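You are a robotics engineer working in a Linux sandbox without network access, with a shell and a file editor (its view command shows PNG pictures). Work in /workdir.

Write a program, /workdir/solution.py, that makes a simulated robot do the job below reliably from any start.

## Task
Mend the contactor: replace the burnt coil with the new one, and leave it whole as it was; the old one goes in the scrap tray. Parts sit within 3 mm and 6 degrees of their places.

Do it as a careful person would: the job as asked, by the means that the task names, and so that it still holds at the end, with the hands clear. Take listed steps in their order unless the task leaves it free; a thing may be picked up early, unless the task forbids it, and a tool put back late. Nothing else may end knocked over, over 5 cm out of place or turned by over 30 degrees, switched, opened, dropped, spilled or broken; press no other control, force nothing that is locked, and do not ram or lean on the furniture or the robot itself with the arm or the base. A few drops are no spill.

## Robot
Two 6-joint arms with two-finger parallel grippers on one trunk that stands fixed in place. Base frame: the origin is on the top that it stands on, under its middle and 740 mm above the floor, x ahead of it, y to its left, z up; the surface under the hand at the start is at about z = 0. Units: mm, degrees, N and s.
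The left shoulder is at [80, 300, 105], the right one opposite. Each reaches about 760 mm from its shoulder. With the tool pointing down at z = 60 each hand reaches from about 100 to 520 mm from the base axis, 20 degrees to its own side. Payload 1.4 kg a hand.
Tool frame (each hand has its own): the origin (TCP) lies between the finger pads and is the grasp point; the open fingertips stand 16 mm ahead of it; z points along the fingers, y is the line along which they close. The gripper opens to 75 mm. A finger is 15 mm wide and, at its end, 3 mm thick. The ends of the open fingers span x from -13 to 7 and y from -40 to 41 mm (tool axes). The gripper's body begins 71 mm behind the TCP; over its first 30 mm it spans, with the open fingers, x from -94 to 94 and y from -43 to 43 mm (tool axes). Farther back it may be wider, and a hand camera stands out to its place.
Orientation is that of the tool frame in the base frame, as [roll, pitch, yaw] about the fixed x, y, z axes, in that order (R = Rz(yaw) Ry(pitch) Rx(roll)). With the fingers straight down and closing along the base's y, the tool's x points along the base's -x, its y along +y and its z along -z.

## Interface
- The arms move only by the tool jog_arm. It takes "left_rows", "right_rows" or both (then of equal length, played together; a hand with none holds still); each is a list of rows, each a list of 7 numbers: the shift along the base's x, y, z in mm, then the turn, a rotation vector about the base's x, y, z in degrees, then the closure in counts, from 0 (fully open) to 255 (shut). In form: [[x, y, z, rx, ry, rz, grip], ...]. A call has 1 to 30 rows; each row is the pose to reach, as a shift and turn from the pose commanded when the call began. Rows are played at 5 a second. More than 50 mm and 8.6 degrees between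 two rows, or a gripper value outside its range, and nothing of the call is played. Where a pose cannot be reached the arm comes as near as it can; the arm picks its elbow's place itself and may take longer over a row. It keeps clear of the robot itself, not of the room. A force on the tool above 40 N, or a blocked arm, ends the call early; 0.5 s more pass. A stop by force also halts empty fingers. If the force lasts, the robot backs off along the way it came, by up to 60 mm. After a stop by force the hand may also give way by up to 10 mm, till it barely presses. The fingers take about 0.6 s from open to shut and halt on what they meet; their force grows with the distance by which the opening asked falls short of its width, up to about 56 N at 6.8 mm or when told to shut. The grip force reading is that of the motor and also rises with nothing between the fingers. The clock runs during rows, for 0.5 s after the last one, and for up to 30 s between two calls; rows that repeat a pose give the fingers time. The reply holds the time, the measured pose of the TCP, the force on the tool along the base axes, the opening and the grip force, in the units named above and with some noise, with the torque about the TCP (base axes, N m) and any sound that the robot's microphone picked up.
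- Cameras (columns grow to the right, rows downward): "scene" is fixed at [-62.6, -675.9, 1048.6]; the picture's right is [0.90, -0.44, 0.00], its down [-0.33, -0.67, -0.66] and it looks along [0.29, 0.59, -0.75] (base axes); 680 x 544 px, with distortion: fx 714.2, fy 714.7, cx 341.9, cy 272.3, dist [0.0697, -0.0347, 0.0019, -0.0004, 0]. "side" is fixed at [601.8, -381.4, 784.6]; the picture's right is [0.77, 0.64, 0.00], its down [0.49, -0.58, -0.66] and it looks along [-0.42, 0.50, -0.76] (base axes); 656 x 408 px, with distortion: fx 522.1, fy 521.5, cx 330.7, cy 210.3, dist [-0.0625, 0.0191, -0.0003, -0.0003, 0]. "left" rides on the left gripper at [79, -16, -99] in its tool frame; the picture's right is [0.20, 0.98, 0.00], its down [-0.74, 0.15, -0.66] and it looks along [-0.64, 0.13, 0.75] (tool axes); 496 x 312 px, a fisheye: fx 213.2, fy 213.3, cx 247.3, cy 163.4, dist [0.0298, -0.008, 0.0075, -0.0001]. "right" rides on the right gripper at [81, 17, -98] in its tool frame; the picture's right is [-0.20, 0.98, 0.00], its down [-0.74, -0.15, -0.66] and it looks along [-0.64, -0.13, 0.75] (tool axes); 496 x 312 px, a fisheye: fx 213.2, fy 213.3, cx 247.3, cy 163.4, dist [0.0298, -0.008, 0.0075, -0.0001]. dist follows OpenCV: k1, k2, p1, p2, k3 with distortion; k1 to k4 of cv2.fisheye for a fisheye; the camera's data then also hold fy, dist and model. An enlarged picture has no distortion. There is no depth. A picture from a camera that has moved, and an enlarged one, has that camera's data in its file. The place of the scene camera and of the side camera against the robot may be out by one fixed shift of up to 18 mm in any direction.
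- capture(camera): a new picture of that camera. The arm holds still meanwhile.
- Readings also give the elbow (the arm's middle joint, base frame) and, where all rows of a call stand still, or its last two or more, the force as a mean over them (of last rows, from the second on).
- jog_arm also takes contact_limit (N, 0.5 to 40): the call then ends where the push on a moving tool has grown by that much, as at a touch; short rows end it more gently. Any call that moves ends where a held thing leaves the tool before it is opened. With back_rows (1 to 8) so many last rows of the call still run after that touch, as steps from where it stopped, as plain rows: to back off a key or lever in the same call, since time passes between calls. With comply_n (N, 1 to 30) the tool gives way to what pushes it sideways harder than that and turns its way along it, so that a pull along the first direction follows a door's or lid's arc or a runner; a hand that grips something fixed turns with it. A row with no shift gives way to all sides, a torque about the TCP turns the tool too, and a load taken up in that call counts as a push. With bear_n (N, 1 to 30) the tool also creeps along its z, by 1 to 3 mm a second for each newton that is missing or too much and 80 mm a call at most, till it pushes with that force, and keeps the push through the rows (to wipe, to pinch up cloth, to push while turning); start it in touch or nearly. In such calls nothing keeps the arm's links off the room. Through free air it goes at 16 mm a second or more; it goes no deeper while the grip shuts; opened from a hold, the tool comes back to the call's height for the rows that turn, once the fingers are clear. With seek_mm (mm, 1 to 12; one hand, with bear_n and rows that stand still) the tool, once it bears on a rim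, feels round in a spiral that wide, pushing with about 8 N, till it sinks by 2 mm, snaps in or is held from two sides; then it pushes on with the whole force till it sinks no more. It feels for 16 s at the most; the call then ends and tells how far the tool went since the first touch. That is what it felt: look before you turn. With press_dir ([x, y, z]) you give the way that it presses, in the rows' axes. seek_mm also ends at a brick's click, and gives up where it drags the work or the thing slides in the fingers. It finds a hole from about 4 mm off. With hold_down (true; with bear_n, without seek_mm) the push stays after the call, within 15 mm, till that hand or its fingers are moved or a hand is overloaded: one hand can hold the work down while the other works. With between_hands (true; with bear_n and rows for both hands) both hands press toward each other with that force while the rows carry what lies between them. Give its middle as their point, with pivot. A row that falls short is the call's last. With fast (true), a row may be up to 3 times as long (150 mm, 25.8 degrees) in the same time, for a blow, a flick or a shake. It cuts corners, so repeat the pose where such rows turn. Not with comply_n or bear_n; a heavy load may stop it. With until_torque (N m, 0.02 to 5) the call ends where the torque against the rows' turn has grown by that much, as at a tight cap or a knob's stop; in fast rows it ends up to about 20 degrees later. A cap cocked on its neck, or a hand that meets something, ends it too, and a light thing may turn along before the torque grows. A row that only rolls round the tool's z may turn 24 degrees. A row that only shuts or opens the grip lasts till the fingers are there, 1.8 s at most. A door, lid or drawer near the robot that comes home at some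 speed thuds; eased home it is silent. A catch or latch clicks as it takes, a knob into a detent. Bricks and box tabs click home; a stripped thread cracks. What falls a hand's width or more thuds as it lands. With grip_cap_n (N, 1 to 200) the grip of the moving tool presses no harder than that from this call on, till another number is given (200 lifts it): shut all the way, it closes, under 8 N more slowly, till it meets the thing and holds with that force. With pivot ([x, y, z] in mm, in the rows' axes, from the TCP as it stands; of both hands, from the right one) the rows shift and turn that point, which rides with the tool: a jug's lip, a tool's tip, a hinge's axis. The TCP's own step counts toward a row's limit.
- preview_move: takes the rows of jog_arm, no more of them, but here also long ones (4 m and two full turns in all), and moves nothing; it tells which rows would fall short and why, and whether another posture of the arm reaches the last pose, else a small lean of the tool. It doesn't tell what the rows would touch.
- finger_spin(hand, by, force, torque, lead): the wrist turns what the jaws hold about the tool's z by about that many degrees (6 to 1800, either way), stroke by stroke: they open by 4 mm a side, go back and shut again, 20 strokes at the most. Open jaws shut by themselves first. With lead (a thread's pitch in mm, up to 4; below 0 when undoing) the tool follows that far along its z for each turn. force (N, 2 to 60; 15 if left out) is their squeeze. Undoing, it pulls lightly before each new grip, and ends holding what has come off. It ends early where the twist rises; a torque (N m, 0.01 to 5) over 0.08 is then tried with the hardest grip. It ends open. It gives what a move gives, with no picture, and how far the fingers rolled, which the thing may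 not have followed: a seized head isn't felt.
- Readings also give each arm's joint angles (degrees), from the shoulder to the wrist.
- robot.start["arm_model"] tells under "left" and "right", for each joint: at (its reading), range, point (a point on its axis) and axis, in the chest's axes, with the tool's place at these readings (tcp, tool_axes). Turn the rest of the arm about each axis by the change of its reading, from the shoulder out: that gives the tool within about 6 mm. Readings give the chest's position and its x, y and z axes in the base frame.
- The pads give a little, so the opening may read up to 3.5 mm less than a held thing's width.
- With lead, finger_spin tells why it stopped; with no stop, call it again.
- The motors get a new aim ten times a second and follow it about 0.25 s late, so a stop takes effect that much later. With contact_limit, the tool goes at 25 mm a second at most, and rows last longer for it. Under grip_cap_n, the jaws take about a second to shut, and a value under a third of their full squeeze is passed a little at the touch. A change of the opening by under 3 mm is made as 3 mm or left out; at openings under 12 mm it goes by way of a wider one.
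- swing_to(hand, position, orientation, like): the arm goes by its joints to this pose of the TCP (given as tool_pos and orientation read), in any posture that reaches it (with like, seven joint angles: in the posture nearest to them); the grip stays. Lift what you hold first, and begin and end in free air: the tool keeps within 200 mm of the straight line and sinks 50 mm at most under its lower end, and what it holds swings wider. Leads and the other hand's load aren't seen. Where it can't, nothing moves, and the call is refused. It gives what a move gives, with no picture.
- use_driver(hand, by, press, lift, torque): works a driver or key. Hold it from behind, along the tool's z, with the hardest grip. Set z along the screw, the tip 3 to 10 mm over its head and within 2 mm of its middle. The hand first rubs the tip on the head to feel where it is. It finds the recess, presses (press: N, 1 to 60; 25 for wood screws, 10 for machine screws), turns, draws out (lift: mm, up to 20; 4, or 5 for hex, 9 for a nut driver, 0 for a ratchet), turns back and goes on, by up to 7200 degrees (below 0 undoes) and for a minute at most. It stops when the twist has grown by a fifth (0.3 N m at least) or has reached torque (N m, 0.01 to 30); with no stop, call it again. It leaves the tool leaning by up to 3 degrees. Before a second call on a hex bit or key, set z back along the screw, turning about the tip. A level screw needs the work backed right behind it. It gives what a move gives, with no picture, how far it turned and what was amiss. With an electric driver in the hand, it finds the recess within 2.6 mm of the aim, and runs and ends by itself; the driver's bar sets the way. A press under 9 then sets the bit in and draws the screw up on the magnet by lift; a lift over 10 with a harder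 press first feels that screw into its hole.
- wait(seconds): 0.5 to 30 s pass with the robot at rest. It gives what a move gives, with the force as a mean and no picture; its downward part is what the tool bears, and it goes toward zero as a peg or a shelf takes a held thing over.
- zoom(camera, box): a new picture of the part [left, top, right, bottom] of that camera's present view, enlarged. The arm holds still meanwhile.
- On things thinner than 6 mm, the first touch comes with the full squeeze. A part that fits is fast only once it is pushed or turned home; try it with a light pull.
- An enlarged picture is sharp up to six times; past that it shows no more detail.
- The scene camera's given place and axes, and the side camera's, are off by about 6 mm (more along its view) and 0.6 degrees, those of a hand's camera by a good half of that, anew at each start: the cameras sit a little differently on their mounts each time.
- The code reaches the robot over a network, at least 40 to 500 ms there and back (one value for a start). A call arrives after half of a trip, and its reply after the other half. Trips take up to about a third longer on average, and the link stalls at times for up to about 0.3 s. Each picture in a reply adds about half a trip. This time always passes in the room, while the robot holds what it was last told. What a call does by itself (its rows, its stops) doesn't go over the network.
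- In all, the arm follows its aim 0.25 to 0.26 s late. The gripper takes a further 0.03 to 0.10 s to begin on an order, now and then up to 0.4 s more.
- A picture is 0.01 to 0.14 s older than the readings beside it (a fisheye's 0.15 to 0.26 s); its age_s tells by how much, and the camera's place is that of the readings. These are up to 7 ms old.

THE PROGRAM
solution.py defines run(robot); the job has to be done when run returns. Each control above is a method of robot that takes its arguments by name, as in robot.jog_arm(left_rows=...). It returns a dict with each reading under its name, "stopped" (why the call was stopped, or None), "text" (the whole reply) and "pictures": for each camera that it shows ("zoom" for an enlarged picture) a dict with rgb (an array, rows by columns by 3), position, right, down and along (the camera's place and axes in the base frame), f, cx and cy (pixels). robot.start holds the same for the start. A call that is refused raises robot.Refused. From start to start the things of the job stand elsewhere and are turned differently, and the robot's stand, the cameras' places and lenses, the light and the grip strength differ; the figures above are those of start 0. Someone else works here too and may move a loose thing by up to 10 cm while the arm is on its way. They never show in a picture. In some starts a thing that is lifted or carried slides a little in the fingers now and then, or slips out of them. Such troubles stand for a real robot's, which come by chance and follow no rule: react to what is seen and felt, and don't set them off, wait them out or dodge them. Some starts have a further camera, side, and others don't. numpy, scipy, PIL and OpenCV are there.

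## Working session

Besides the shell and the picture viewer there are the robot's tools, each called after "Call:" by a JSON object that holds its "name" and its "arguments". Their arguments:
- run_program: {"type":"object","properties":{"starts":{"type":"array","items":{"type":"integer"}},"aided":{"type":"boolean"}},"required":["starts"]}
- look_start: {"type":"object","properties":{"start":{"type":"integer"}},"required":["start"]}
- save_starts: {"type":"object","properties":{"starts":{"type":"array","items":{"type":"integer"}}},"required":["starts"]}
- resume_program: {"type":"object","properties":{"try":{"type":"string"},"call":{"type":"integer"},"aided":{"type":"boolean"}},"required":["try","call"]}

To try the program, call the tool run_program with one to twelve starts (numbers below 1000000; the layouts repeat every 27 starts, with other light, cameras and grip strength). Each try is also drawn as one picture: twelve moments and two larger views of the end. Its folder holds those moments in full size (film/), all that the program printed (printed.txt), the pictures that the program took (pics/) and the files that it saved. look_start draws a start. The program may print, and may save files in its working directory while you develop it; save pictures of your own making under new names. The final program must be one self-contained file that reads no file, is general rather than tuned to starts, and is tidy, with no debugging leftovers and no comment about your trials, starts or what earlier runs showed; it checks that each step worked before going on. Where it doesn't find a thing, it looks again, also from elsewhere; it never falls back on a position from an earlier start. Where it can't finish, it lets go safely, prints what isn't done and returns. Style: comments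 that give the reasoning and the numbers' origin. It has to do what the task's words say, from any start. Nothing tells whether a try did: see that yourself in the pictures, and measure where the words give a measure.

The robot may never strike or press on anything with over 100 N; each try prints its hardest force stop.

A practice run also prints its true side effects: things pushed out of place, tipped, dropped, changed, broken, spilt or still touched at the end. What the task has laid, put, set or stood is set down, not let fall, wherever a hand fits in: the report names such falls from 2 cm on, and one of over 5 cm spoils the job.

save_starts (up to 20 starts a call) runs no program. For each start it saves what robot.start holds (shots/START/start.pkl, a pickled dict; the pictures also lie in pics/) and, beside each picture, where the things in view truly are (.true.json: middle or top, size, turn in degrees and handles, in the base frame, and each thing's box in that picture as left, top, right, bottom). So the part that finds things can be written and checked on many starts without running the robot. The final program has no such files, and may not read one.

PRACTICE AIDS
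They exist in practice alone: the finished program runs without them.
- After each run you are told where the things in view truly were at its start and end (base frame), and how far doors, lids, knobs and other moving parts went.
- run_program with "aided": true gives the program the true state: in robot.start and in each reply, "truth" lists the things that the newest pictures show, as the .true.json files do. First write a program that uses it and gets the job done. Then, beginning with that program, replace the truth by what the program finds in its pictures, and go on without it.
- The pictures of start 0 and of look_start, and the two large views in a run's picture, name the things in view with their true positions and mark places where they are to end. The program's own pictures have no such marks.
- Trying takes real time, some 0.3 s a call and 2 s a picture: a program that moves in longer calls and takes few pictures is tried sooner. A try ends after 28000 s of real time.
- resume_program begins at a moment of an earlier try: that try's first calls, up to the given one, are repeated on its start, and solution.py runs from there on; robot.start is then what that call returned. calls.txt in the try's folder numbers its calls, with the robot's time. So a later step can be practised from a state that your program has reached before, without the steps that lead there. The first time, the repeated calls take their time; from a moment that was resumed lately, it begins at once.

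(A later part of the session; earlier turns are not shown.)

```bash
cd /workdir && cat src/b_models.py && sed -n 1,227p src/c_vision.py
```

```text
# ----------------------------------------------------------------------------------------------
# The things of the job. Sizes are measured from enlarged pictures of the parts (to about 0.3 mm);
# colours are how they look in even light. Each part's origin is the middle of its foot, z up, and
# x runs as in the contactor, whose fault label lies towards -x.
# ----------------------------------------------------------------------------------------------

MAT = (105, 150, 185)
PLATE, YELLOW, BLACK, GREY, WHITE = (205, 205, 205), (225, 205, 60), (58, 58, 62), (160, 168, 178), (235, 235, 232)
IRON, RED, COPPER, BLUE, FINGER = (85, 95, 105), (215, 65, 60), (175, 85, 35), (60, 80, 220), (70, 70, 72)
STEEL, TAB = (140, 144, 148), (150, 35, 15)  # the carrier's copper tabs mirror its red block
WIRES = (78, 96, 108)  # the spring from afar, where its wire, its shade and the mat run together
PRINT = 0.05  # a label is a very thin solid
TRAY_FLOOR = 5


def base_solids():
    """The bolted plate with the housing's lower half: rim, two guide walls, the fixed core."""
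    solids = [block((-75, 60), both(65), (0, 8), PLATE, top=1.5),
              block((-70, -52), both(40), (8, 8 + PRINT), YELLOW),
              block(both(41.7), both(27.5), (8, 20), BLACK),
              block(both(6), both(10), (20, 46), IRON, top=1.5)]
    for s in (-1, 1):
        solids += [block(side(s, 39, 42), both(28), (20, 24), BLACK),
                   block(both(39), side(s, 25, 28), (20, 24), BLACK),
                   block(side(s, 32.5, 38.5), both(24.5), (20, 64), BLACK, top=2),
                   block(side(s, 24, 31), both(10), (20, 46), IRON)]
        solids += [block(side(s, 26, 32.5), side(t, 10.6, 14.6), (20, 64), BLACK, top=1.4) for t in (-1, 1)]
    return solids


def cover_solids():
    solids = [block(both(42), both(28), (0, 70), GREY, top=0.8),
              block(both(22.5), both(28), (70, 89), WHITE, top=0.8),
              block(both(5.5), both(8), (89, 89 + PRINT), BLACK)]
    for s in (-1, 1):
        solids += [block(side(s, 42, 42 + PRINT), (y - 5, y + 5), (52, 60), BLACK) for y in (-17, 0, 17)]
        solids += [disc(s * 32.5, y, 5.75, (70, 70 + PRINT), BLACK) for y in (-17, 0, 17)]
        solids += [block(both(28), side(s, 28, 28 + PRINT), (23.5, 55.5), PLATE)]
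    return solids


def carrier_solids():
    solids = [block(both(31), both(9.5), (14, 22.8), IRON),
              block(both(5.5), both(9.5), (0, 14), IRON, foot=2),
              block(both(16), both(20), (14, 46), RED, top=1.5, foot=1.5),
              block(both(3.5), both(5.8), (46, 50), BLUE)]
    for s in (-1, 1):
        solids += [block(side(s, 24, 31), both(9.5), (0, 14), IRON, foot=0.6)]
        solids += [block(side(s, 16, 27), (y - 4, y + 4), (31, 32.5), TAB) for y in (-13.5, 0, 13.5)]
    return solids


def coil_solids(bobbin, winding, label, terminal):
    a = np.radians(np.arange(25) * 15)
    solids = [block(both(19), both(23), z, bobbin) for z in ((0, 3), (25, 28))]
    solids += [Solid([(s * (12.1 + 6.5 * np.cos(t)), r * (15.2 + 6.5 * np.sin(t)), z)
                      for s in (-1, 1) for r in (-1, 1) for t in a[:7:2] for z in (3, 25)], winding)]
    solids += [block(both(6.6), both(10.6), z, 0.45 * np.array(bobbin)) for z in ((28, 28 + PRINT), (-PRINT, 0))]
    solids += [Solid([(r * np.cos(t), r * np.sin(t), z) for t in a[k:k + 2] for r in (16, 18.2) for z in (28, 31)],
                     bobbin) for k in range(24)]
    for s in (-1, 1):
        solids += [block(side(s, 18.6, 18.6 + PRINT), both(10), (9, 20), label),
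                   block(both(4), side(s, 18.2, 22), (28, 28.3), terminal)]
    return solids


def tray_solids():
    solids = [block(both(66), both(51), (0, TRAY_FLOOR), YELLOW)]
    for s in (-1, 1):
        solids += [block(side(s, 66, 70), both(55), (0, 35), YELLOW), block(both(66), side(s, 51, 55), (0, 35), YELLOW)]
    return solids


@lru_cache(maxsize=None)
def finger_shape(width):
    """Both fingers in the tool's frame at this opening. The pad's end runs from x = -7.5 to 4.6."""
    def section(s, z, thick):
        k, pad = (16 - z) / 51, width / 2 + 0.03 * (16 - z)
        front, back = 4.6 + 2.3 * k, -7.5 - 40.3 * k
        return [(front, s * pad, z), (back, s * pad, z), (front, s * (pad + thick), z),
                (back / 2, s * (pad + thick / 2), z)]
    solids = [Solid(section(s, *a) + section(s, *b), FINGER) for s in (-1, 1)
              for a, b in (((16, 3.6), (-10, 6.3)), ((-10, 6.3), (-45, 18.1)))]
    for s in (-1, 1):
        root = section(s, -45, 18.1) + section(s, -55, 23) + section(s, -66, 20)
        heel = [(-98, s * (width / 2 + y), z) for y in (2, 23) for z in (-52, -66)]
        solids += [Solid(root, FINGER), Solid([p for p in root if p[0] < 0] + heel, FINGER)]
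    solids.append(block((-94, 0), both(45), (-101, -66), FINGER, outlined=False))
    return Shape(solids, keep=lambda p: (p[:, 2] > -36) & (np.abs(p[:, 2] + 10) > 0.01))


@lru_cache(maxsize=None)
def finger_points(width):
    """Points along the fingers' edges, every 4 mm towards the tips and every 12 mm at the roots."""
    points = Shape(finger_shape(width).solids, step=4).points
    return points[(points[:, 2] > -44) | (np.arange(len(points)) % 3 == 0)]


BASE = Shape(base_solids())
COVER = Shape(cover_solids())
CARRIER = Shape(carrier_solids())
NEW_COIL = Shape(coil_solids(WHITE, COPPER, YELLOW, (200, 165, 60)))
OLD_COIL = Shape(coil_solids((115, 80, 58), (55, 52, 52), (175, 120, 55), BLACK))
SPRING = Helix(13.8, 0.95, 20, 5, 0.7, STEEL)
TRAY = Shape(tray_solids(), step=3)
WHOLE = Shape(BASE.solids + [solid.placed(shift(0, 0, 24)) for solid in COVER.solids])
LEAFLET = Shape([Solid([(x, y, z) for x, z in ((-97, 0), (97, 0), (30, 265)) for y in both(210)], WHITE, False)])
# The robot's own mast and the plates under its arms, with 10 mm to spare.
STAND = Shape([disc(0, 0, 58, (0, 90), BLACK), disc(0, 0, 40, (90, 900), BLACK)]
              + [block((10, 110), side(s, 190, 410), (0, 20), BLACK) for s in (-1, 1)], step=100)


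# ----------------------------------------------------------------------------------------------
# Vision: a shape's edges are projected into a picture and drawn to the edges found there.
# ----------------------------------------------------------------------------------------------

class View:
    """A picture without distortion; T is the camera's pose, as well as it is known."""

    def __init__(self, picture, scale=1.0):
        self.rgb = cv2.resize(picture["rgb"], None, fx=scale, fy=scale, interpolation=cv2.INTER_AREA)
        self.f = scale * picture["f"]
        self.centre = (np.array([picture["cx"], picture["cy"]]) + 0.5) * scale - 0.5
        axes = np.array([picture["right"], picture["down"], picture["along"]]).T
        self.T = pose(Rotation.from_matrix(axes).as_matrix(), picture["position"])
        self.smooth = cv2.GaussianBlur(self.rgb.astype(np.float32), (0, 0), 0.7)

    def pixels(self, X):
        return X[..., :2] / np.maximum(X[..., 2:], 1e-3) * self.f + self.centre

    def rays(self, uv):
        return np.c_[(uv - self.centre) / self.f, np.ones(len(uv))]

    def inside(self, uv, border=3):
        return ((uv > border) & (uv < np.array(self.rgb.shape[1::-1]) - 1 - border)).all(-1)

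    def on_level(self, uv, z):
        """Where these pixels' rays cross the height z."""
        rays = self.rays(np.asarray(uv, float)) @ self.T[:3, :3].T
        return self.T[:3, 3] + rays * ((z - self.T[2, 3]) / np.minimum(rays[:, 2:], -1e-3))


class WideView(View):
    """A hand camera's whole picture, through its fisheye lens."""

    def __init__(self, picture):
        super().__init__(picture)
        self.dist = picture["dist"]

    def pixels(self, X):
        r = np.linalg.norm(X[..., :2], axis=-1, keepdims=True) + 1e-9
        angle = np.minimum(np.arctan2(r, X[..., 2:]), 1.5)
        return X[..., :2] / r * self.radius(angle) + self.centre

    def radius(self, angle):
        return self.f * angle * np.polyval([*self.dist[::-1], 1], angle ** 2)

    def rays(self, uv):
        angles, r = np.linspace(0, 1.5, 100), np.linalg.norm(uv - self.centre, axis=1)[:, None] + 1e-9
        return np.c_[(uv - self.centre) / r * np.tan(np.interp(r, self.radius(angles), angles)), np.ones(len(uv))]

    def shows(self, X):
        """The lens's round picture ends about 65 degrees from its axis, and is poor beyond 60."""
        return self.inside(self.pixels(X)) & (X[..., 2] > 0.5 * np.linalg.norm(X, axis=-1))

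    def box_for(self, X):
        """The box to enlarge so that these points show, as far as they lie within the lens's angle.

        An enlargement is the undistorted square round the box's corners, which towards the lens's rim is
        much wider than the box. So the box's sides are moved till its corners span just the points.
        """
        def sides(span):
            (left, top), (right, bottom), (x, y) = *span, span.mean(0)
            uv = self.pixels(np.array([(left, y, 1), (x, top, 1), (right, y, 1), (x, bottom, 1)]))
            return uv[range(4), [0, 1, 0, 1]].reshape(2, 2)
        flat = X[:, :2] / np.maximum(X[:, 2:], 1e-3)
        flat /= np.maximum(np.linalg.norm(flat, axis=1)[:, None] / np.tan(np.radians(60)), 1)
        wanted = sides(np.array([flat.min(0), flat.max(0)])) + [[-5], [5]]
        box, limit = wanted.copy(), np.array(self.rgb.shape[1::-1])
        for _ in range(20):
            corners = self.rays(np.array([(u, v) for u in box[:, 0] for v in box[:, 1]]))[:, :2]
            box += 0.4 * (wanted - sides(np.array([corners.min(0), corners.max(0)])))
            low = np.clip(np.minimum(box[0], box.mean(0) - 12), 0, limit - 24)
            box = np.array([low, np.clip(box[1], low + 24, limit)])
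        return [int(round(v)) for v in box.ravel()]


def trace(scene, rays):
    """Depth, colour, normal and index of what each ray meets; scene lists (shape, pose in the camera)."""
    depth, normal = np.full(len(rays), np.inf), np.zeros((len(rays), 3))
    colour, which = np.tile(np.array(MAT, float), (len(rays), 1)), np.full(len(rays), -1)
    for k, (shape, T) in enumerate(scene):
        corners = apply(T, shape.hull)
        near = np.arange(len(rays))
        if corners[:, 2].min() > 1:
            flat = corners[:, :2] / corners[:, 2:]
            near = np.flatnonzero(((rays[:, :2] >= flat.min(0)) & (rays[:, :2] <= flat.max(0))).all(1))
        if len(near) and corners[:, 2].max() > 1:
            d, c, n = shape.cast(inv(T)[:3, 3], rays[near] @ T[:3, :3])
            first = d < depth[near]
            i = near[first]
            depth[i], colour[i], normal[i], which[i] = d[first], c[first], n[first] @ T[:3, :3].T, k
    return depth, colour, normal, which


def hue(colour):
    """Colour without its brightness; the added 30 keeps the grain of dark pixels out of it."""
    return (colour + 10) / (colour.sum(-1, keepdims=True) + 30)


class Edges:
    """The edge points of a shape that a view should show, with the colours due on their two sides."""

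    def __init__(self, view, shape, T, others=()):
        scene = [(shape, T), *others]
        X, along = shape.outline(T)
        uv = view.pixels(X)
        tangent = view.pixels(X + 0.01 * along) - uv
        length = np.linalg.norm(tangent, axis=1)
        # An edge that points at the camera has no direction in the picture.
        i = np.flatnonzero((X[:, 2] > 20) & view.inside(uv) & (length > 0.002 * view.f / np.abs(X[:, 2])))
        i = i[trace(scene, view.rays(uv[i]))[0] > X[i, 2] - 0.35]
        normal = np.c_[-tangent[i, 1], tangent[i, 0]] / length[i, None]
        a, b = (trace(scene, view.rays(uv[i] + s * 0.8 * normal)) for s in (-1, 1))
        # It shows only where colour, facing or depth differ across it.
        real = ((np.abs(a[1] - b[1]).max(1) > 1) | (np.linalg.norm(a[2] - b[2], axis=1) > 0.9)
                | (np.abs(np.minimum(a[0], 1e4) - np.minimum(b[0], 1e4)) > 5))
        self.view, self.X, self.uv, self.normal = view, X[i][real], uv[i][real], normal[real]
        before, after = a[1][real], b[1][real]
        # Shading changes brightness up to about twofold, so only a larger step has a sure sign.
        ratio = np.log(after.sum(1) / before.sum(1))
        self.brighter = np.sign(ratio) * (np.abs(ratio) > 0.75)
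        step = hue(after) - hue(before)
        self.tint = step * (np.linalg.norm(step, axis=1) > 0.07)[:, None]
        self.sure = (self.brighter != 0) | self.tint.any(1)

    def __len__(self):
        return len(self.X)

    def candidates(self, reach, count):
        """Offsets (pixels, along the normal) and weights of the best edges within reach of each point."""
        s = np.arange(-reach - 2, reach + 3.0)
        tangent = np.c_[self.normal[:, 1], -self.normal[:, 0]]
        strip = 0
        for k in (-1.5, 0, 1.5):
            at = (self.uv[:, None] + s[:, None] * self.normal[:, None] + k * tangent[:, None]).astype(np.float32)
            strip = strip + cv2.remap(self.view.smooth, at[..., 0], at[..., 1], cv2.INTER_LINEAR,
                                      borderMode=cv2.BORDER_REPLICATE) / 3
        slope = (strip[:, 2:] - strip[:, :-2]) / 2
        right = slope.sum(2) * self.brighter[:, None] >= 0
        right &= np.einsum("nsk,nk->ns", hue(strip[:, 2:]) - hue(strip[:, :-2]), self.tint) >= 0
        r = np.linalg.norm(slope, axis=2)
        a, b, c = r[:, :-2], r[:, 1:-1], r[:, 2:]
        # 2.5 grey levels a pixel is above the grain; from 6 on, more contrast adds little weight.
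        strength = np.where((b >= a) & (b > c) & (b > 2.5) & right[:, 1:-1], b, 0)
        pick = np.arange(len(r))[:, None], np.argsort(-strength, axis=1)[:, :count]
        strength = strength[pick]
        fine = 0.5 * (a - c)[pick] / np.minimum((a - 2 * b + c)[pick], -1e-6) * (strength > 0)
        return pick[1] - reach + fine, strength / (strength + 6)

    def jacobian(self, T):
        """Pixels along each normal for a small twist of the frame T."""
        X, n = self.X, self.normal
        g = self.view.f * np.c_[n / X[:, 2:], -(n * X[:, :2]).sum(1) / X[:, 2] ** 2]
        return np.c_[g @ T[:3, :3], np.radians(np.cross(X - T[:3, 3], g)) @ T[:3, :3]]


class Fit:
    """The pose T of a shape in a camera's frame, from a guess and the spread of its error.

    The spread is six standard deviations (or a 6 x 6 root of the covariance) for the shift and turn
    of the frame `about`, which is given in the shape's own frame. quality is the share of the edges
    that were found where the result puts them.
    """

    def __init__(self, view, shape, guess, spread, others=(), about=np.eye(4), wide=1):
        root = np.diag(spread) if np.ndim(spread) == 1 else np.asarray(spread)
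        frame0 = frame = guess @ about
        self.T, self.quality, self.count, self.information = guess, 0.0, 0, np.zeros((6, 6))
        for reach in [None] * wide + [8, 4]:
            edges = Edges(view, shape, frame @ inv(about), others)
            if len(edges) < 12:
                self.quality, self.count = 0.0, 0
                return
            plain = edges.jacobian(frame)
            self.J, self.prior = plain @ root, np.linalg.solve(root, untwist(inv(frame0) @ frame))
            # Neighbouring points share their errors, so they count as 120 independent ones at most.
            self.share = min(1, 120 / len(edges))
            if reach is None:
                u = self.search(edges)
            else:
                self.offsets, self.weights = edges.candidates(reach, 3)
                u, _, weight, found = self.refine(np.zeros(6), reach / 3, 0.9)
                # A few points fit something by chance, so ten more count as not found. Edges with a sure sign
                # tell most, so the share among all edges counts only as much as ten of those.
                hit, self.count = found > 0.15, len(edges)
                self.quality = (hit[edges.sure].sum() + 10 * hit.sum() / (self.count + 10)) / (edges.sure.sum() + 10)
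                self.information = plain.T @ (plain * weight[:, None])
            frame = frame @ twist(root @ u)
            self.T = frame @ inv(about)

    @property
    def merit(self):
        """To choose between fits: one that hides most of the shape behind something has little to get wrong."""
        return self.quality * self.count / (self.count + 100)

    def beats(self, likelier):
        """Whether this fit is so clearly the better one that it replaces that of a likelier pose."""
        return likelier is None or self.merit > likelier.merit + 0.06

    def refine(self, u, first, last):
        """Least squares with soft matches, whose width in pixels shrinks from first to last."""
        for width in np.geomspace(first, last, 8):
            match = self.weights * np.exp(-0.5 * ((self.offsets - (self.J @ u)[:, None]) / width) ** 2)
            total = match.sum(1)
            weight = total / (total + 0.1) * self.share / width ** 2
            aim = (match * self.offsets).sum(1) / (total + 1e-9)
            u = np.linalg.solve(self.J.T @ (self.J * weight[:, None]) + np.eye(6),
                                self.J.T @ (weight * aim) - self.prior)
        found = match.max(1)
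        return u, found.sum() * self.share - 0.5 * ((u + self.prior) ** 2).sum(), weight, found

    def search(self, edges):
        """Scores many poses within the spread and refines the best, so that a near edge cannot trap the fit."""
        reach = int(np.clip(2.5 * np.linalg.norm(self.J, axis=1).max(), 6, 60))
        self.offsets, self.weights = edges.candidates(reach, 8)
        random = np.random.default_rng(0)
        trials = 1.2 * random.normal(size=(3000, 6))
        trials[0] = 0
        width, some = max(1.5, reach / 10), random.permutation(len(edges))[:300]
        grid = np.arange(-reach - 1, reach + 2)
        nearness = np.exp(-0.5 * ((grid - self.offsets[some, :, None]) / width) ** 2)
        table = (self.weights[some, :, None] * nearness).max(1)
        table[:, [0, -1]] = 0
        at = np.clip(np.rint(trials @ self.J[some].T).astype(int) + reach + 1, 0, len(grid) - 1)
        best = np.argsort(-table[np.arange(len(some)), at].sum(1))[:20]
        return max((self.refine(trials[k], width, 1.2) for k in best), key=lambda r: r[1])[0]
```

```bash
cd /workdir && python3 rq.py runs/032_start61 SPRING 324 324p 344 344p 351 351p && cp v/a.png v/b.png && python3 rq.py runs/032_start61 CARRIER 292 304 304p 307p 309 309p
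```

```text
(no output)
```

View /workdir/v/b.png

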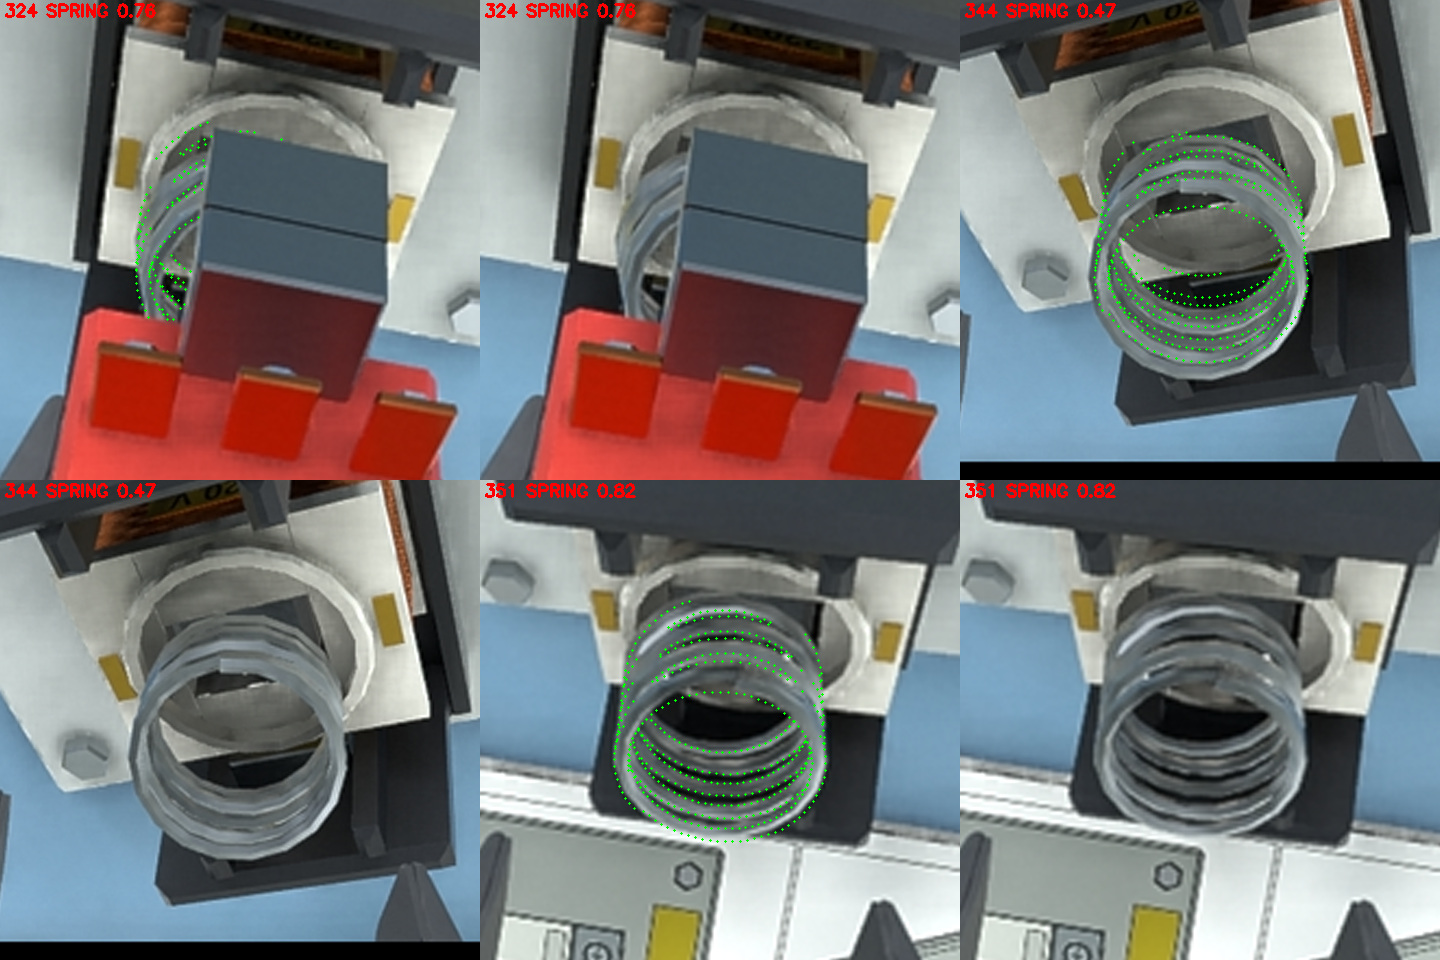

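View /workdir/v/a.png

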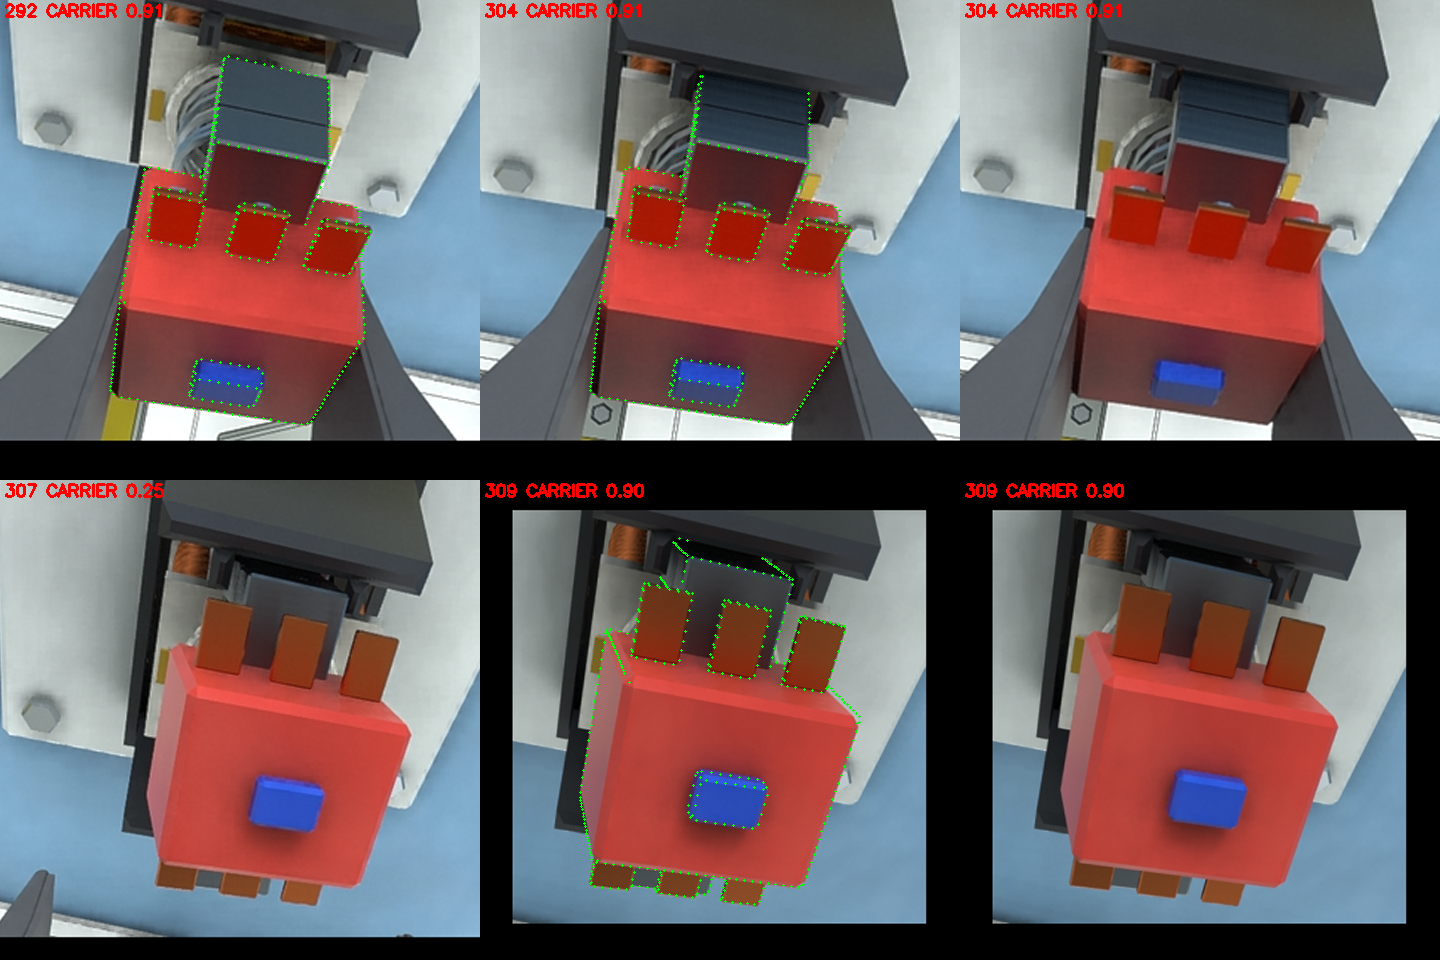

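```bash
cd /workdir && awk -F'[][]' '$2>=225 && $2<=275' runs/032_start61/log.txt | cut -c1-200 | grep -v "fit BASE" | head -70; grep -n "in seat spring" runs/032_start61/log.txt | awk '{$1="";print}' | uniq -f0 | awk '!s[$0]++' | head -50
```

```text
[225]   lower 10.4 held=True z 20.5 F [ 0.2  1.3 -1. ]
[226]     fit NEW_COIL q=0.94 n=73 f=285 d=[-0.6  0.1  0.7  0.6 -0.5  0.1]
[228]   rise to 78.1 got 84.7 slack 39.4
[229]     fit NEW_COIL q=0.98 n=340 f=352 d=[ 1.2  0.  -0.8  0.   0.3  0.2]
[229]   in seat new coil True [-0.1 -0.4  0.3 -0.3  0.4  0.3]
[229] > take spring seat t=408.6
[229]   taking left q=[-21.  11. 116.  36.  95.   7.] grasp=[ -5.   3.  22.  -4. -15. -30.] w=30 (30, 15, 50)
[229]   route right n=90 top=160
[231]   route left n=44 top=160
[234]     fit SPRING q=0.90 n=574 f=622 d=[ 0.2  0.2 -0.1  0.1 -0.1  3. ]
[234]     gap 0.14 0.02
[235]   straight l to [375.3 431.5  50. ] short [-0.9 -0.4 -0.9  0.   0.3 -0.2] F [-0.1  0.8  0.1] w 48.9
[236]   straight l to [375.3 431.5  22. ] short [ 0.1 -1.  -1.3 -0.3  0.  -0.3] F [2.1 0.  0. ] w 48.9
[236] > steer left spring    t=428.6
[237]     fit SPRING q=0.93 n=596 f=559 d=[-0.4 -0.8  0.3 -0.4 -0.3  0.6]
[237]     gap 1.71 3.61
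[241]   nudge z 20.1 short [-0.3 -0.1 -2.1  0.6 -0.3  0.4] F [ 1.1 -0.2  0.2] fr [-0.8 -0.7  1.   0.5]
[242]     fit SPRING q=0.93 n=599 f=558 d=[ 0.7  0.8 -0.6 -0.   0.1  0.6]
[242]     gap 1.19 2.69
[243]   nudge z 19.8 short [-0.5  0.3  0.7  0.2 -0.7 -0.1] F [2.4 1.4 0.4] fr [-0.8 -0.7  0.9  0.5]
[244]     fit SPRING q=0.93 n=604 f=551 d=[-0.1 -0.1  0.4  0.  -0.   0.8]
[244]     gap 0.56 -0.84
[245]   shut w 29.1
[246]   straight l to [375.6 432.2  25.9] short [ 1.2  0.5  1.   0.  -0.1 -0. ] F [ 0.7  0.6 -0.6] w 29.1
[247]   straight l to [375.6 432.2  33.9] short [ 1.   0.   0.9  0.  -0.1 -0. ] F [-1.3 -0.1 -0.7] w 29.1
[248]     fit SPRING q=0.92 n=589 f=549 d=[ 0.3  0.6 -0.4 -0.   0.1  0.3]
[248]   in seat new coil True [-0.1 -0.4  0.3 -0.3  0.4  0.3]
[248] > put left seat t=443.3
[248]   lacking 0
[248]   leaving seat [357.  34.  48.   0.   0.  -0.] q=[45. 23. 88. 53. 96. 12.] hold=[ -4.4   2.2  21.   -3.5 -14.  -30. ]
[248]   route left n=54 top=138
[251]     fit SPRING q=0.90 n=589 f=551 d=[-0.1  0.2  0.2  0.3 -0.2  0.3]
[252]   carry True
[252] > insert left   t=456.3
[252] > steer left spring    t=456.3
[253]     fit SPRING q=0.77 n=591 f=455 d=[-0.2  0.1  0.1 -0.   0.1 -0.2]
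[253]     gap 1.42 0.02
[253] > tip_in left  t=456.3
[253] > steer left spring    t=456.3
[254]     fit SPRING q=0.76 n=589 f=455 d=[-0.   0.   0.  -0.1  0.2 -0.2]
[254]     gap 1.29 18.26
[255]   straight l to [353.7  35.9  76. ] short [-1.3 -0.1  1.2 -0.1  0.1  0.1] F [ 0.8 -0.4  0. ] w 29.1
[257]   nudge z 76.0 short [-0.1 -0.6  0.5  0.2 -0.5 -0. ] F [-2.5  2.1 -1.9] fr [-0.8 -0.9  0.6  0.5]
[258]     fit SPRING q=0.99 n=590 f=427 d=[-0.2  0.1  0.2  0.1 -0.2 -0. ]
[258]     gap 0.45 0.17
[260]   lower 3.0 held=False z 51.8 F [-1.   1.3  0. ]
[261]   bear [ 2.6 -1.5 -1. ] z 72.4 lean 8.4 F [-3.3  2.9 -1.3] M [-0.05, -0.03, -0.01]
[265]   rise to 98.8 got 99.6 slack 28.2
[266]     fit SPRING q=0.97 n=522 f=496 d=[-1.6 -0.3 -0.2 -0.7 -0.5  0.1]
[266]   in seat new coil True [-0.1 -0.4  0.3 -0.3  0.4  0.3]
[266]   in seat spring True [ 1.6 -0.7  0.  -0.6  0.  -0. ]
[266] > take carrier seat t=476.2
[266]   taking left q=[ 76.  22.  97.  44.  89. -15.] grasp=[ -5.   0.  36.   0. -15.   0.] w=40 (45, 15, 60)
[266]   route left n=24 top=102
[269]     fit CARRIER q=0.88 n=345 f=650 d=[ 0.7 -0.  -0.5  0.1  0.3 -0. ]
[269]     gap 0.94 0.09
[270]   straight l to [165.3 -61.1  81.7] short [-1.   0.6 -0.4  0.3  0.1 -0.1] F [-0.2 -1.2  0.6] w 60.1
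[271]   straight l to [165.3 -61.1  38.7] short [ 0.2 -0.6  0.7 -0.1 -0.1 -0.1] F [ 0.9 -3.8  1. ] w 60.1
[271] > steer left carrier    t=488.1
[272]     fit CARRIER q=0.84 n=364 f=552 d=[ 0.2  0.3  0.4  0.3 -0.   0.1]
[272]     gap 1.37 1.00
[273]   nudge z 36.9 short [ 0.2 -0.4 -0.8 -0.1 -0.2  0. ] F [ 0.1 -1.1  0.4] fr [-0.8 -0.9  0.7  0.3]
[274]     fit CARRIER q=0.85 n=364 f=550 d=[ 0.2 -0.6 -0.2 -0.   0.1 -0.1]
[274]     gap 0.33 1.10
[275]   shut w 39.5
 in seat spring True [ 0. 0. 0. 0. 0. -0.]
 in seat spring True [ 1.6 -0.7 0. -0.6 0. -0. ]
 in seat spring False [ 3.6 -2.7 0.2 -3.6 -2.5 0. ]
 in seat spring False [ 7.7 -7.8 3.7 -18.4 -15.7 -0. ]
 in seat spring False [ 2.2 -2.1 -0.5 -2.3 -0.6 0. ]
 in seat spring False [ 2.8 -1.8 -0.2 -3.1 -0.8 0. ]
 in seat spring False [ 0.6 -1. 2.2 -2.2 -7.3 -0. ]
 in seat spring False [ 1.4 -0.8 1.9 -0.5 -0.3 0. ]
 in seat spring False [12.2 -7.4 -0.9 -0.8 0.4 0. ]
 in seat spring False [14.5 -0.3 0.3 -1.1 2.2 0. ]
 in seat spring False [14.9 -0.3 0.2 -0.2 1.2 0. ]
 in seat spring False [ 3. -1.7 -0. -0.9 -1.5 0. ]
 in seat spring False [ 2.8 -1.4 0.3 -1.3 -2. 0. ]
 in seat spring False [ 2.7 -1.9 -0.5 -2.5 -1.9 0. ]
 in seat spring True [-0.2 -0.9 0. 1.2 -1.3 0. ]
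```

```bash
cd /workdir && for d in runs/03[012]_*; do echo -n "$d "; grep "in seat spring" $d/log.txt | sed 's/^\[[0-9]*\] *in seat spring//' | awk '!s[$0]++' | tail -n +2 | tr '\n' ' ' | cut -c1-330; echo; done
```

```text
runs/030_start1  True [ 1.4 -0.1  0.  -0.1 -0.3 -0. ]  True [ 0.2 -0.7  0.5 -1.7  1.7 -0. ] 

runs/030_start12  True [ 0.6  1.1  0.7 -0.3 -0.3  0. ] 

runs/030_start14  True [ 1.2 -1.2  0.1 -0.5  0.1 -0. ] 

runs/030_start5  True [ 1.1 -1.   0.4 -0.7  0.4 -0. ] 

runs/030_start6  True [ 0.3  0.1  1.  -0.4  0.1 -0. ] 

runs/030_start7  True [ 0.8 -0.9  0.7 -0.3  0.4 -0. ] 

runs/031_start27  True [ 1.7 -1.4 -0.3 -0.3 -0.  -0. ] 

runs/031_start30  True [ 0.8  0.2  0.9 -0.4 -0.2 -0. ] 

runs/031_start35  False [ 1.3  1.4  0.7 11.4 -9.5  0. ]  True [-1.2 -1.2 -0.1 -0.8 -0.3  0. ] 

runs/031_start36  True [ 1.5  1.  -0.1  0.2 -0.3 -0. ] 

runs/031_start37  True [ 0.8 -1.   0.5 -0.5  0.4  0. ] 

runs/031_start38  True [ 1.   0.8  0.6  0.1 -0.1  0. ] 

runs/031_start40  True [ 1.1 -1.   0.3 -0.3  0.4  0. ] 

runs/031_start42  True [ 1.4  0.5  0.2 -0.1 -0.2 -0. ] 

runs/031_start43  True [ 0.8  0.1  0.8 -0.4 -0.3 -0. ] 

runs/031_start44  True [ 0.7  0.8  0.8 -0.4 -0.  -0. ] 

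runs/031_start45  True [ 1.2  1.1  0.3 -0.1 -0.3 -0. ] 

runs/031_start46  True [ 1.2 -1.3  0.2 -0.5  0.3  0. ] 

runs/032_start54  True [ 1.5 -1.3 -0.1 -0.1 -0.  -0. ] 

runs/032_start55  True [ 1.4  1.   0.  -0.1  0.2  0. ] 

runs/032_start56  True [ 1.8 -0.9 -0.2 -0.2 -0.   0. ] 

runs/032_start57  True [ 1.2  1.2  0.1 -0.  -0.4 -0. ] 

runs/032_start58  True [ 0.2  0.7  1.1 -0.3  0.2  0. ] 

runs/032_start59  True [ 0.9 -0.2  0.3 -0.5  0.1  0. ] 

runs/032_start60  True [-0.6  1.3  0.3 -2.   0.5  0. ] 

runs/032_start61  True [ 1.6 -0.7  0.  -0.6  0.  -0. ]  False [ 3.6 -2.7  0.2 -3.6 -2.5  0. ]  False [  7.7  -7.8   3.7 -18.4 -15.7  -0. ]  False [ 2.2 -2.1 -0.5 -2.3 -0.6  0. ]  False [ 2.8 -1.8 -0.2 -3.1 -0.8  0. ]  False [ 0.6 -1.   2.2 -2.2 -7.3 -0. ]  False [ 1.4 -0.8  1.9 -0.5 -0.3  0. ]  False [12.2 -7.4 -0.9 -0.8  0.4  0. ]  False [14.5 

runs/032_start66  True [ 0.6  0.4  0.9 -0.4 -0.3  0. ] 

runs/032_start68  False [ 1.7 -1.5 -3.   0.1 -0.1  0. ]  False [-0.3 -0.7  0.2 -0.1 -6.8  0. ]  False [13.   5.2 -0.3 -0.7  1.9 -0. ]  False [ 1.1 -0.4 -2.6  0.2  1.3  0. ]  True [-0.2 -1.8  0.5  0.2 -1.5  0. ] 
```

```bash
cd /workdir && sed -n '292,308p' runs/032_start61/calls.txt | cut -c1-260; awk -F'[][]' '$2>=358 && $2<=800' runs/032_start61/log.txt | grep -E "in seat spring|> take|> put|> tip_in|lower|bear|TROUBLE|Trouble|trouble|recover|shut|> find" | cut -c1-170 | awk '!(/in seat/ && s[$0]++)' | head -150
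```

```text
292 519.8 s zoom
293 521.1 s jog_arm
294 522.2 s jog_arm
295 523.2 s jog_arm
296 524.1 s jog_arm
297 525.1 s jog_arm
298 526.2 s jog_arm
299 527.2 s jog_arm
300 528.3 s jog_arm
301 529.3 s jog_arm
302 530.3 s jog_arm
303 531.2 s jog_arm
304 531.3 s zoom
305 532.9 s jog_arm
306 536.0 s jog_arm
307 536.2 s zoom
308 536.6 s zoom
[359]   shut w 29.1
[362] > put left seat t=624.1
[368] > tip_in left  t=632.7
[378]   lower 3.0 held=False z 49.9 F [-1.5  1.2 -1.7]
[379]   bear [ 2.1 -2.1 -1. ] z 76.7 lean 8.2 F [-1.3  1.4  0.2] M [0.06, 0.04, -0.02]
[384]   in seat spring False [ 2.2 -2.1 -0.5 -2.3 -0.6  0. ]
[384] > take spring seat t=656.0
[397]   shut w 28.9
[400] > put left seat t=677.6
[403] > tip_in left  t=679.8
[416]   lower 3.0 held=False z 50.2 F [-1.7  2.8 -0.9]
[417]   bear [ 2.6 -1.5 -1. ] z 74.2 lean 8.2 F [-0.3 -0.2  0.4] M [0.01, 0.03, -0.01]
[422]   in seat spring False [ 2.8 -1.8 -0.2 -3.1 -0.8  0. ]
[422] > take spring seat t=707.6
[429]   shut w 29.1
[432] > put left seat t=722.9
[435] > tip_in left  t=725.0
[444]   lower 3.0 held=False z 52.0 F [-0.8  1.  -0.1]
[445]   bear [ 2.6 -1.5 -1. ] z 78.3 lean 8.3 F [-1.2  1.9  0.5] M [0.0, -0.01, 0.01]
[450] > find spring t=747.4
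[452]   in seat spring False [ 0.6 -1.   2.2 -2.2 -7.3 -0. ]
[452] > take spring seat t=747.4
[465]   shut w 29.1
[468] > put left seat t=771.9
[473] > tip_in left  t=776.9
[485]   lower 3.0 held=True z 55.0 F [-0.7  0.6  0. ]
[486]   bear [ 2.6 -1.5 -1. ] z 79.3 lean 8.5 F [-1.8  2.4 -0.9] M [0.03, 0.09, -0.01]
[491]   in seat spring False [ 1.4 -0.8  1.9 -0.5 -0.3  0. ]
[491] > take spring seat t=803.4
[502]   shut w 29.1
[505] > put left seat t=828.6
[508] > tip_in left  t=830.9
[514]   lower 3.0 held=False z 51.1 F [ 0.1  0.  -0.4]
[515]   bear [ 2.6 -1.5 -1. ] z 78.4 lean 7.8 F [-1.8  1.5 -1.6] M [0.04, 0.06, 0.03]
[520]   in seat spring False [12.2 -7.4 -0.9 -0.8  0.4  0. ]
[520] > take spring seat t=848.5
[533]   shut w 29.4
[536] > put left seat t=873.6
[539] > tip_in left  t=876.1
[547]   lower 3.0 held=False z 51.9 F [-1.5  2.4 -0.6]
[548]   bear [ 3. -0. -1.] z 75.5 lean 7.1 F [-0.3 -0.5 -0.5] M [0.02, 0.05, -0.01]
[553]   in seat spring False [14.5 -0.3  0.3 -1.1  2.2  0. ]
[553] > take spring seat t=897.0
[564]   shut w 29.1
[567] > put left seat t=920.4
[570] > tip_in left  t=922.8
[581]   lower 3.0 held=False z 51.5 F [ 3.3 -2.7  0.4]
[582]   bear [ 3. -0. -1.] z 72.7 lean 6.8 F [-0.1  0.4  0.4] M [-0.03, 0.06, 0.05]
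[587]   in seat spring False [14.9 -0.3  0.2 -0.2  1.2  0. ]
[587] > take spring seat t=947.9
[597]   shut w 29.1
[600] > put left seat t=969.2
[613]   lower 25.0 held=True z 0.5 F [-2.   1.4  0.4]
[616] > take spring seat t=999.9
[625]   shut w 29.1
[628] > put left seat t=1016.6
[633] > tip_in left  t=1024.3
[642]   lower 3.0 held=False z 50.6 F [-0.5  2.  -0.6]
[643]   bear [ 2.6 -1.5 -1. ] z 74.5 lean 7.8 F [-2.2  1.  -0.8] M [-0.04, 0.04, 0.01]
[648]   in seat spring False [ 3.  -1.7 -0.  -0.9 -1.5  0. ]
[648] > take spring seat t=1045.5
[655]   shut w 29.1
[658] > put left seat t=1060.7
[661] > tip_in left  t=1062.9
[672]   lower 3.0 held=False z 51.9 F [ 2.5 -3.2  1.2]
[673]   bear [ 2.6 -1.5 -1. ] z 75.0 lean 7.9 F [-0.2 -0.8  0.2] M [-0.04, 0.03, 0.03]
[678]   in seat spring False [ 2.8 -1.4  0.3 -1.3 -2.   0. ]
[678] > take spring seat t=1088.1
[687]   shut w 29.4
[690] > put left seat t=1105.7
[704]   lower 25.0 held=True z -0.4 F [-0.5  0.9 -2.1]
[707] > take spring seat t=1137.0
[717]   shut w 29.1
[720] > put left seat t=1155.1
[725] > tip_in left  t=1162.1
[735]   lower 3.0 held=False z 50.9 F [-1.6  1.7 -1.1]
[736]   bear [ 2.6 -1.5 -1. ] z 74.4 lean 7.9 F [-1.8  1.7  0. ] M [0.01, -0.01, 0.0]
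[741]   in seat spring False [ 2.7 -1.9 -0.5 -2.5 -1.9  0. ]
[741] > take spring seat t=1187.1
[750]   shut w 29.1
[753] > put left seat t=1207.1
[760] > tip_in left  t=1214.7
[773]   lower 3.0 held=False z 52.0 F [-1.2  1.9 -1.6]
[774]   bear [-2.9 -0.7 -1. ] z 70.0 lean 8.4 F [3.4 1.2 0.6] M [-0.03, 0.05, -0.02]
[779]   in seat spring True [-0.2 -0.9  0.   1.2 -1.3  0. ]
[779] > take carrier seat t=1243.6
[790]   shut w 39.5
[792]   bear [0. 0. 6.] z 41.0 lean 0.7 F [ 0.4  0.5 -3.5] M [0.01, -0.02, 0.03]
[794]   in seat spring True [-0.2 -0.9  0.   1.2 -1.3  0. ]
[794] > put left seat t=1267.8
```

```bash
cd /workdir && python3 rq.py runs/032_start61 SPRING 266p 384p 422p 491p 520p 553p 648p 741p 779p
```

```text
(no output)
```

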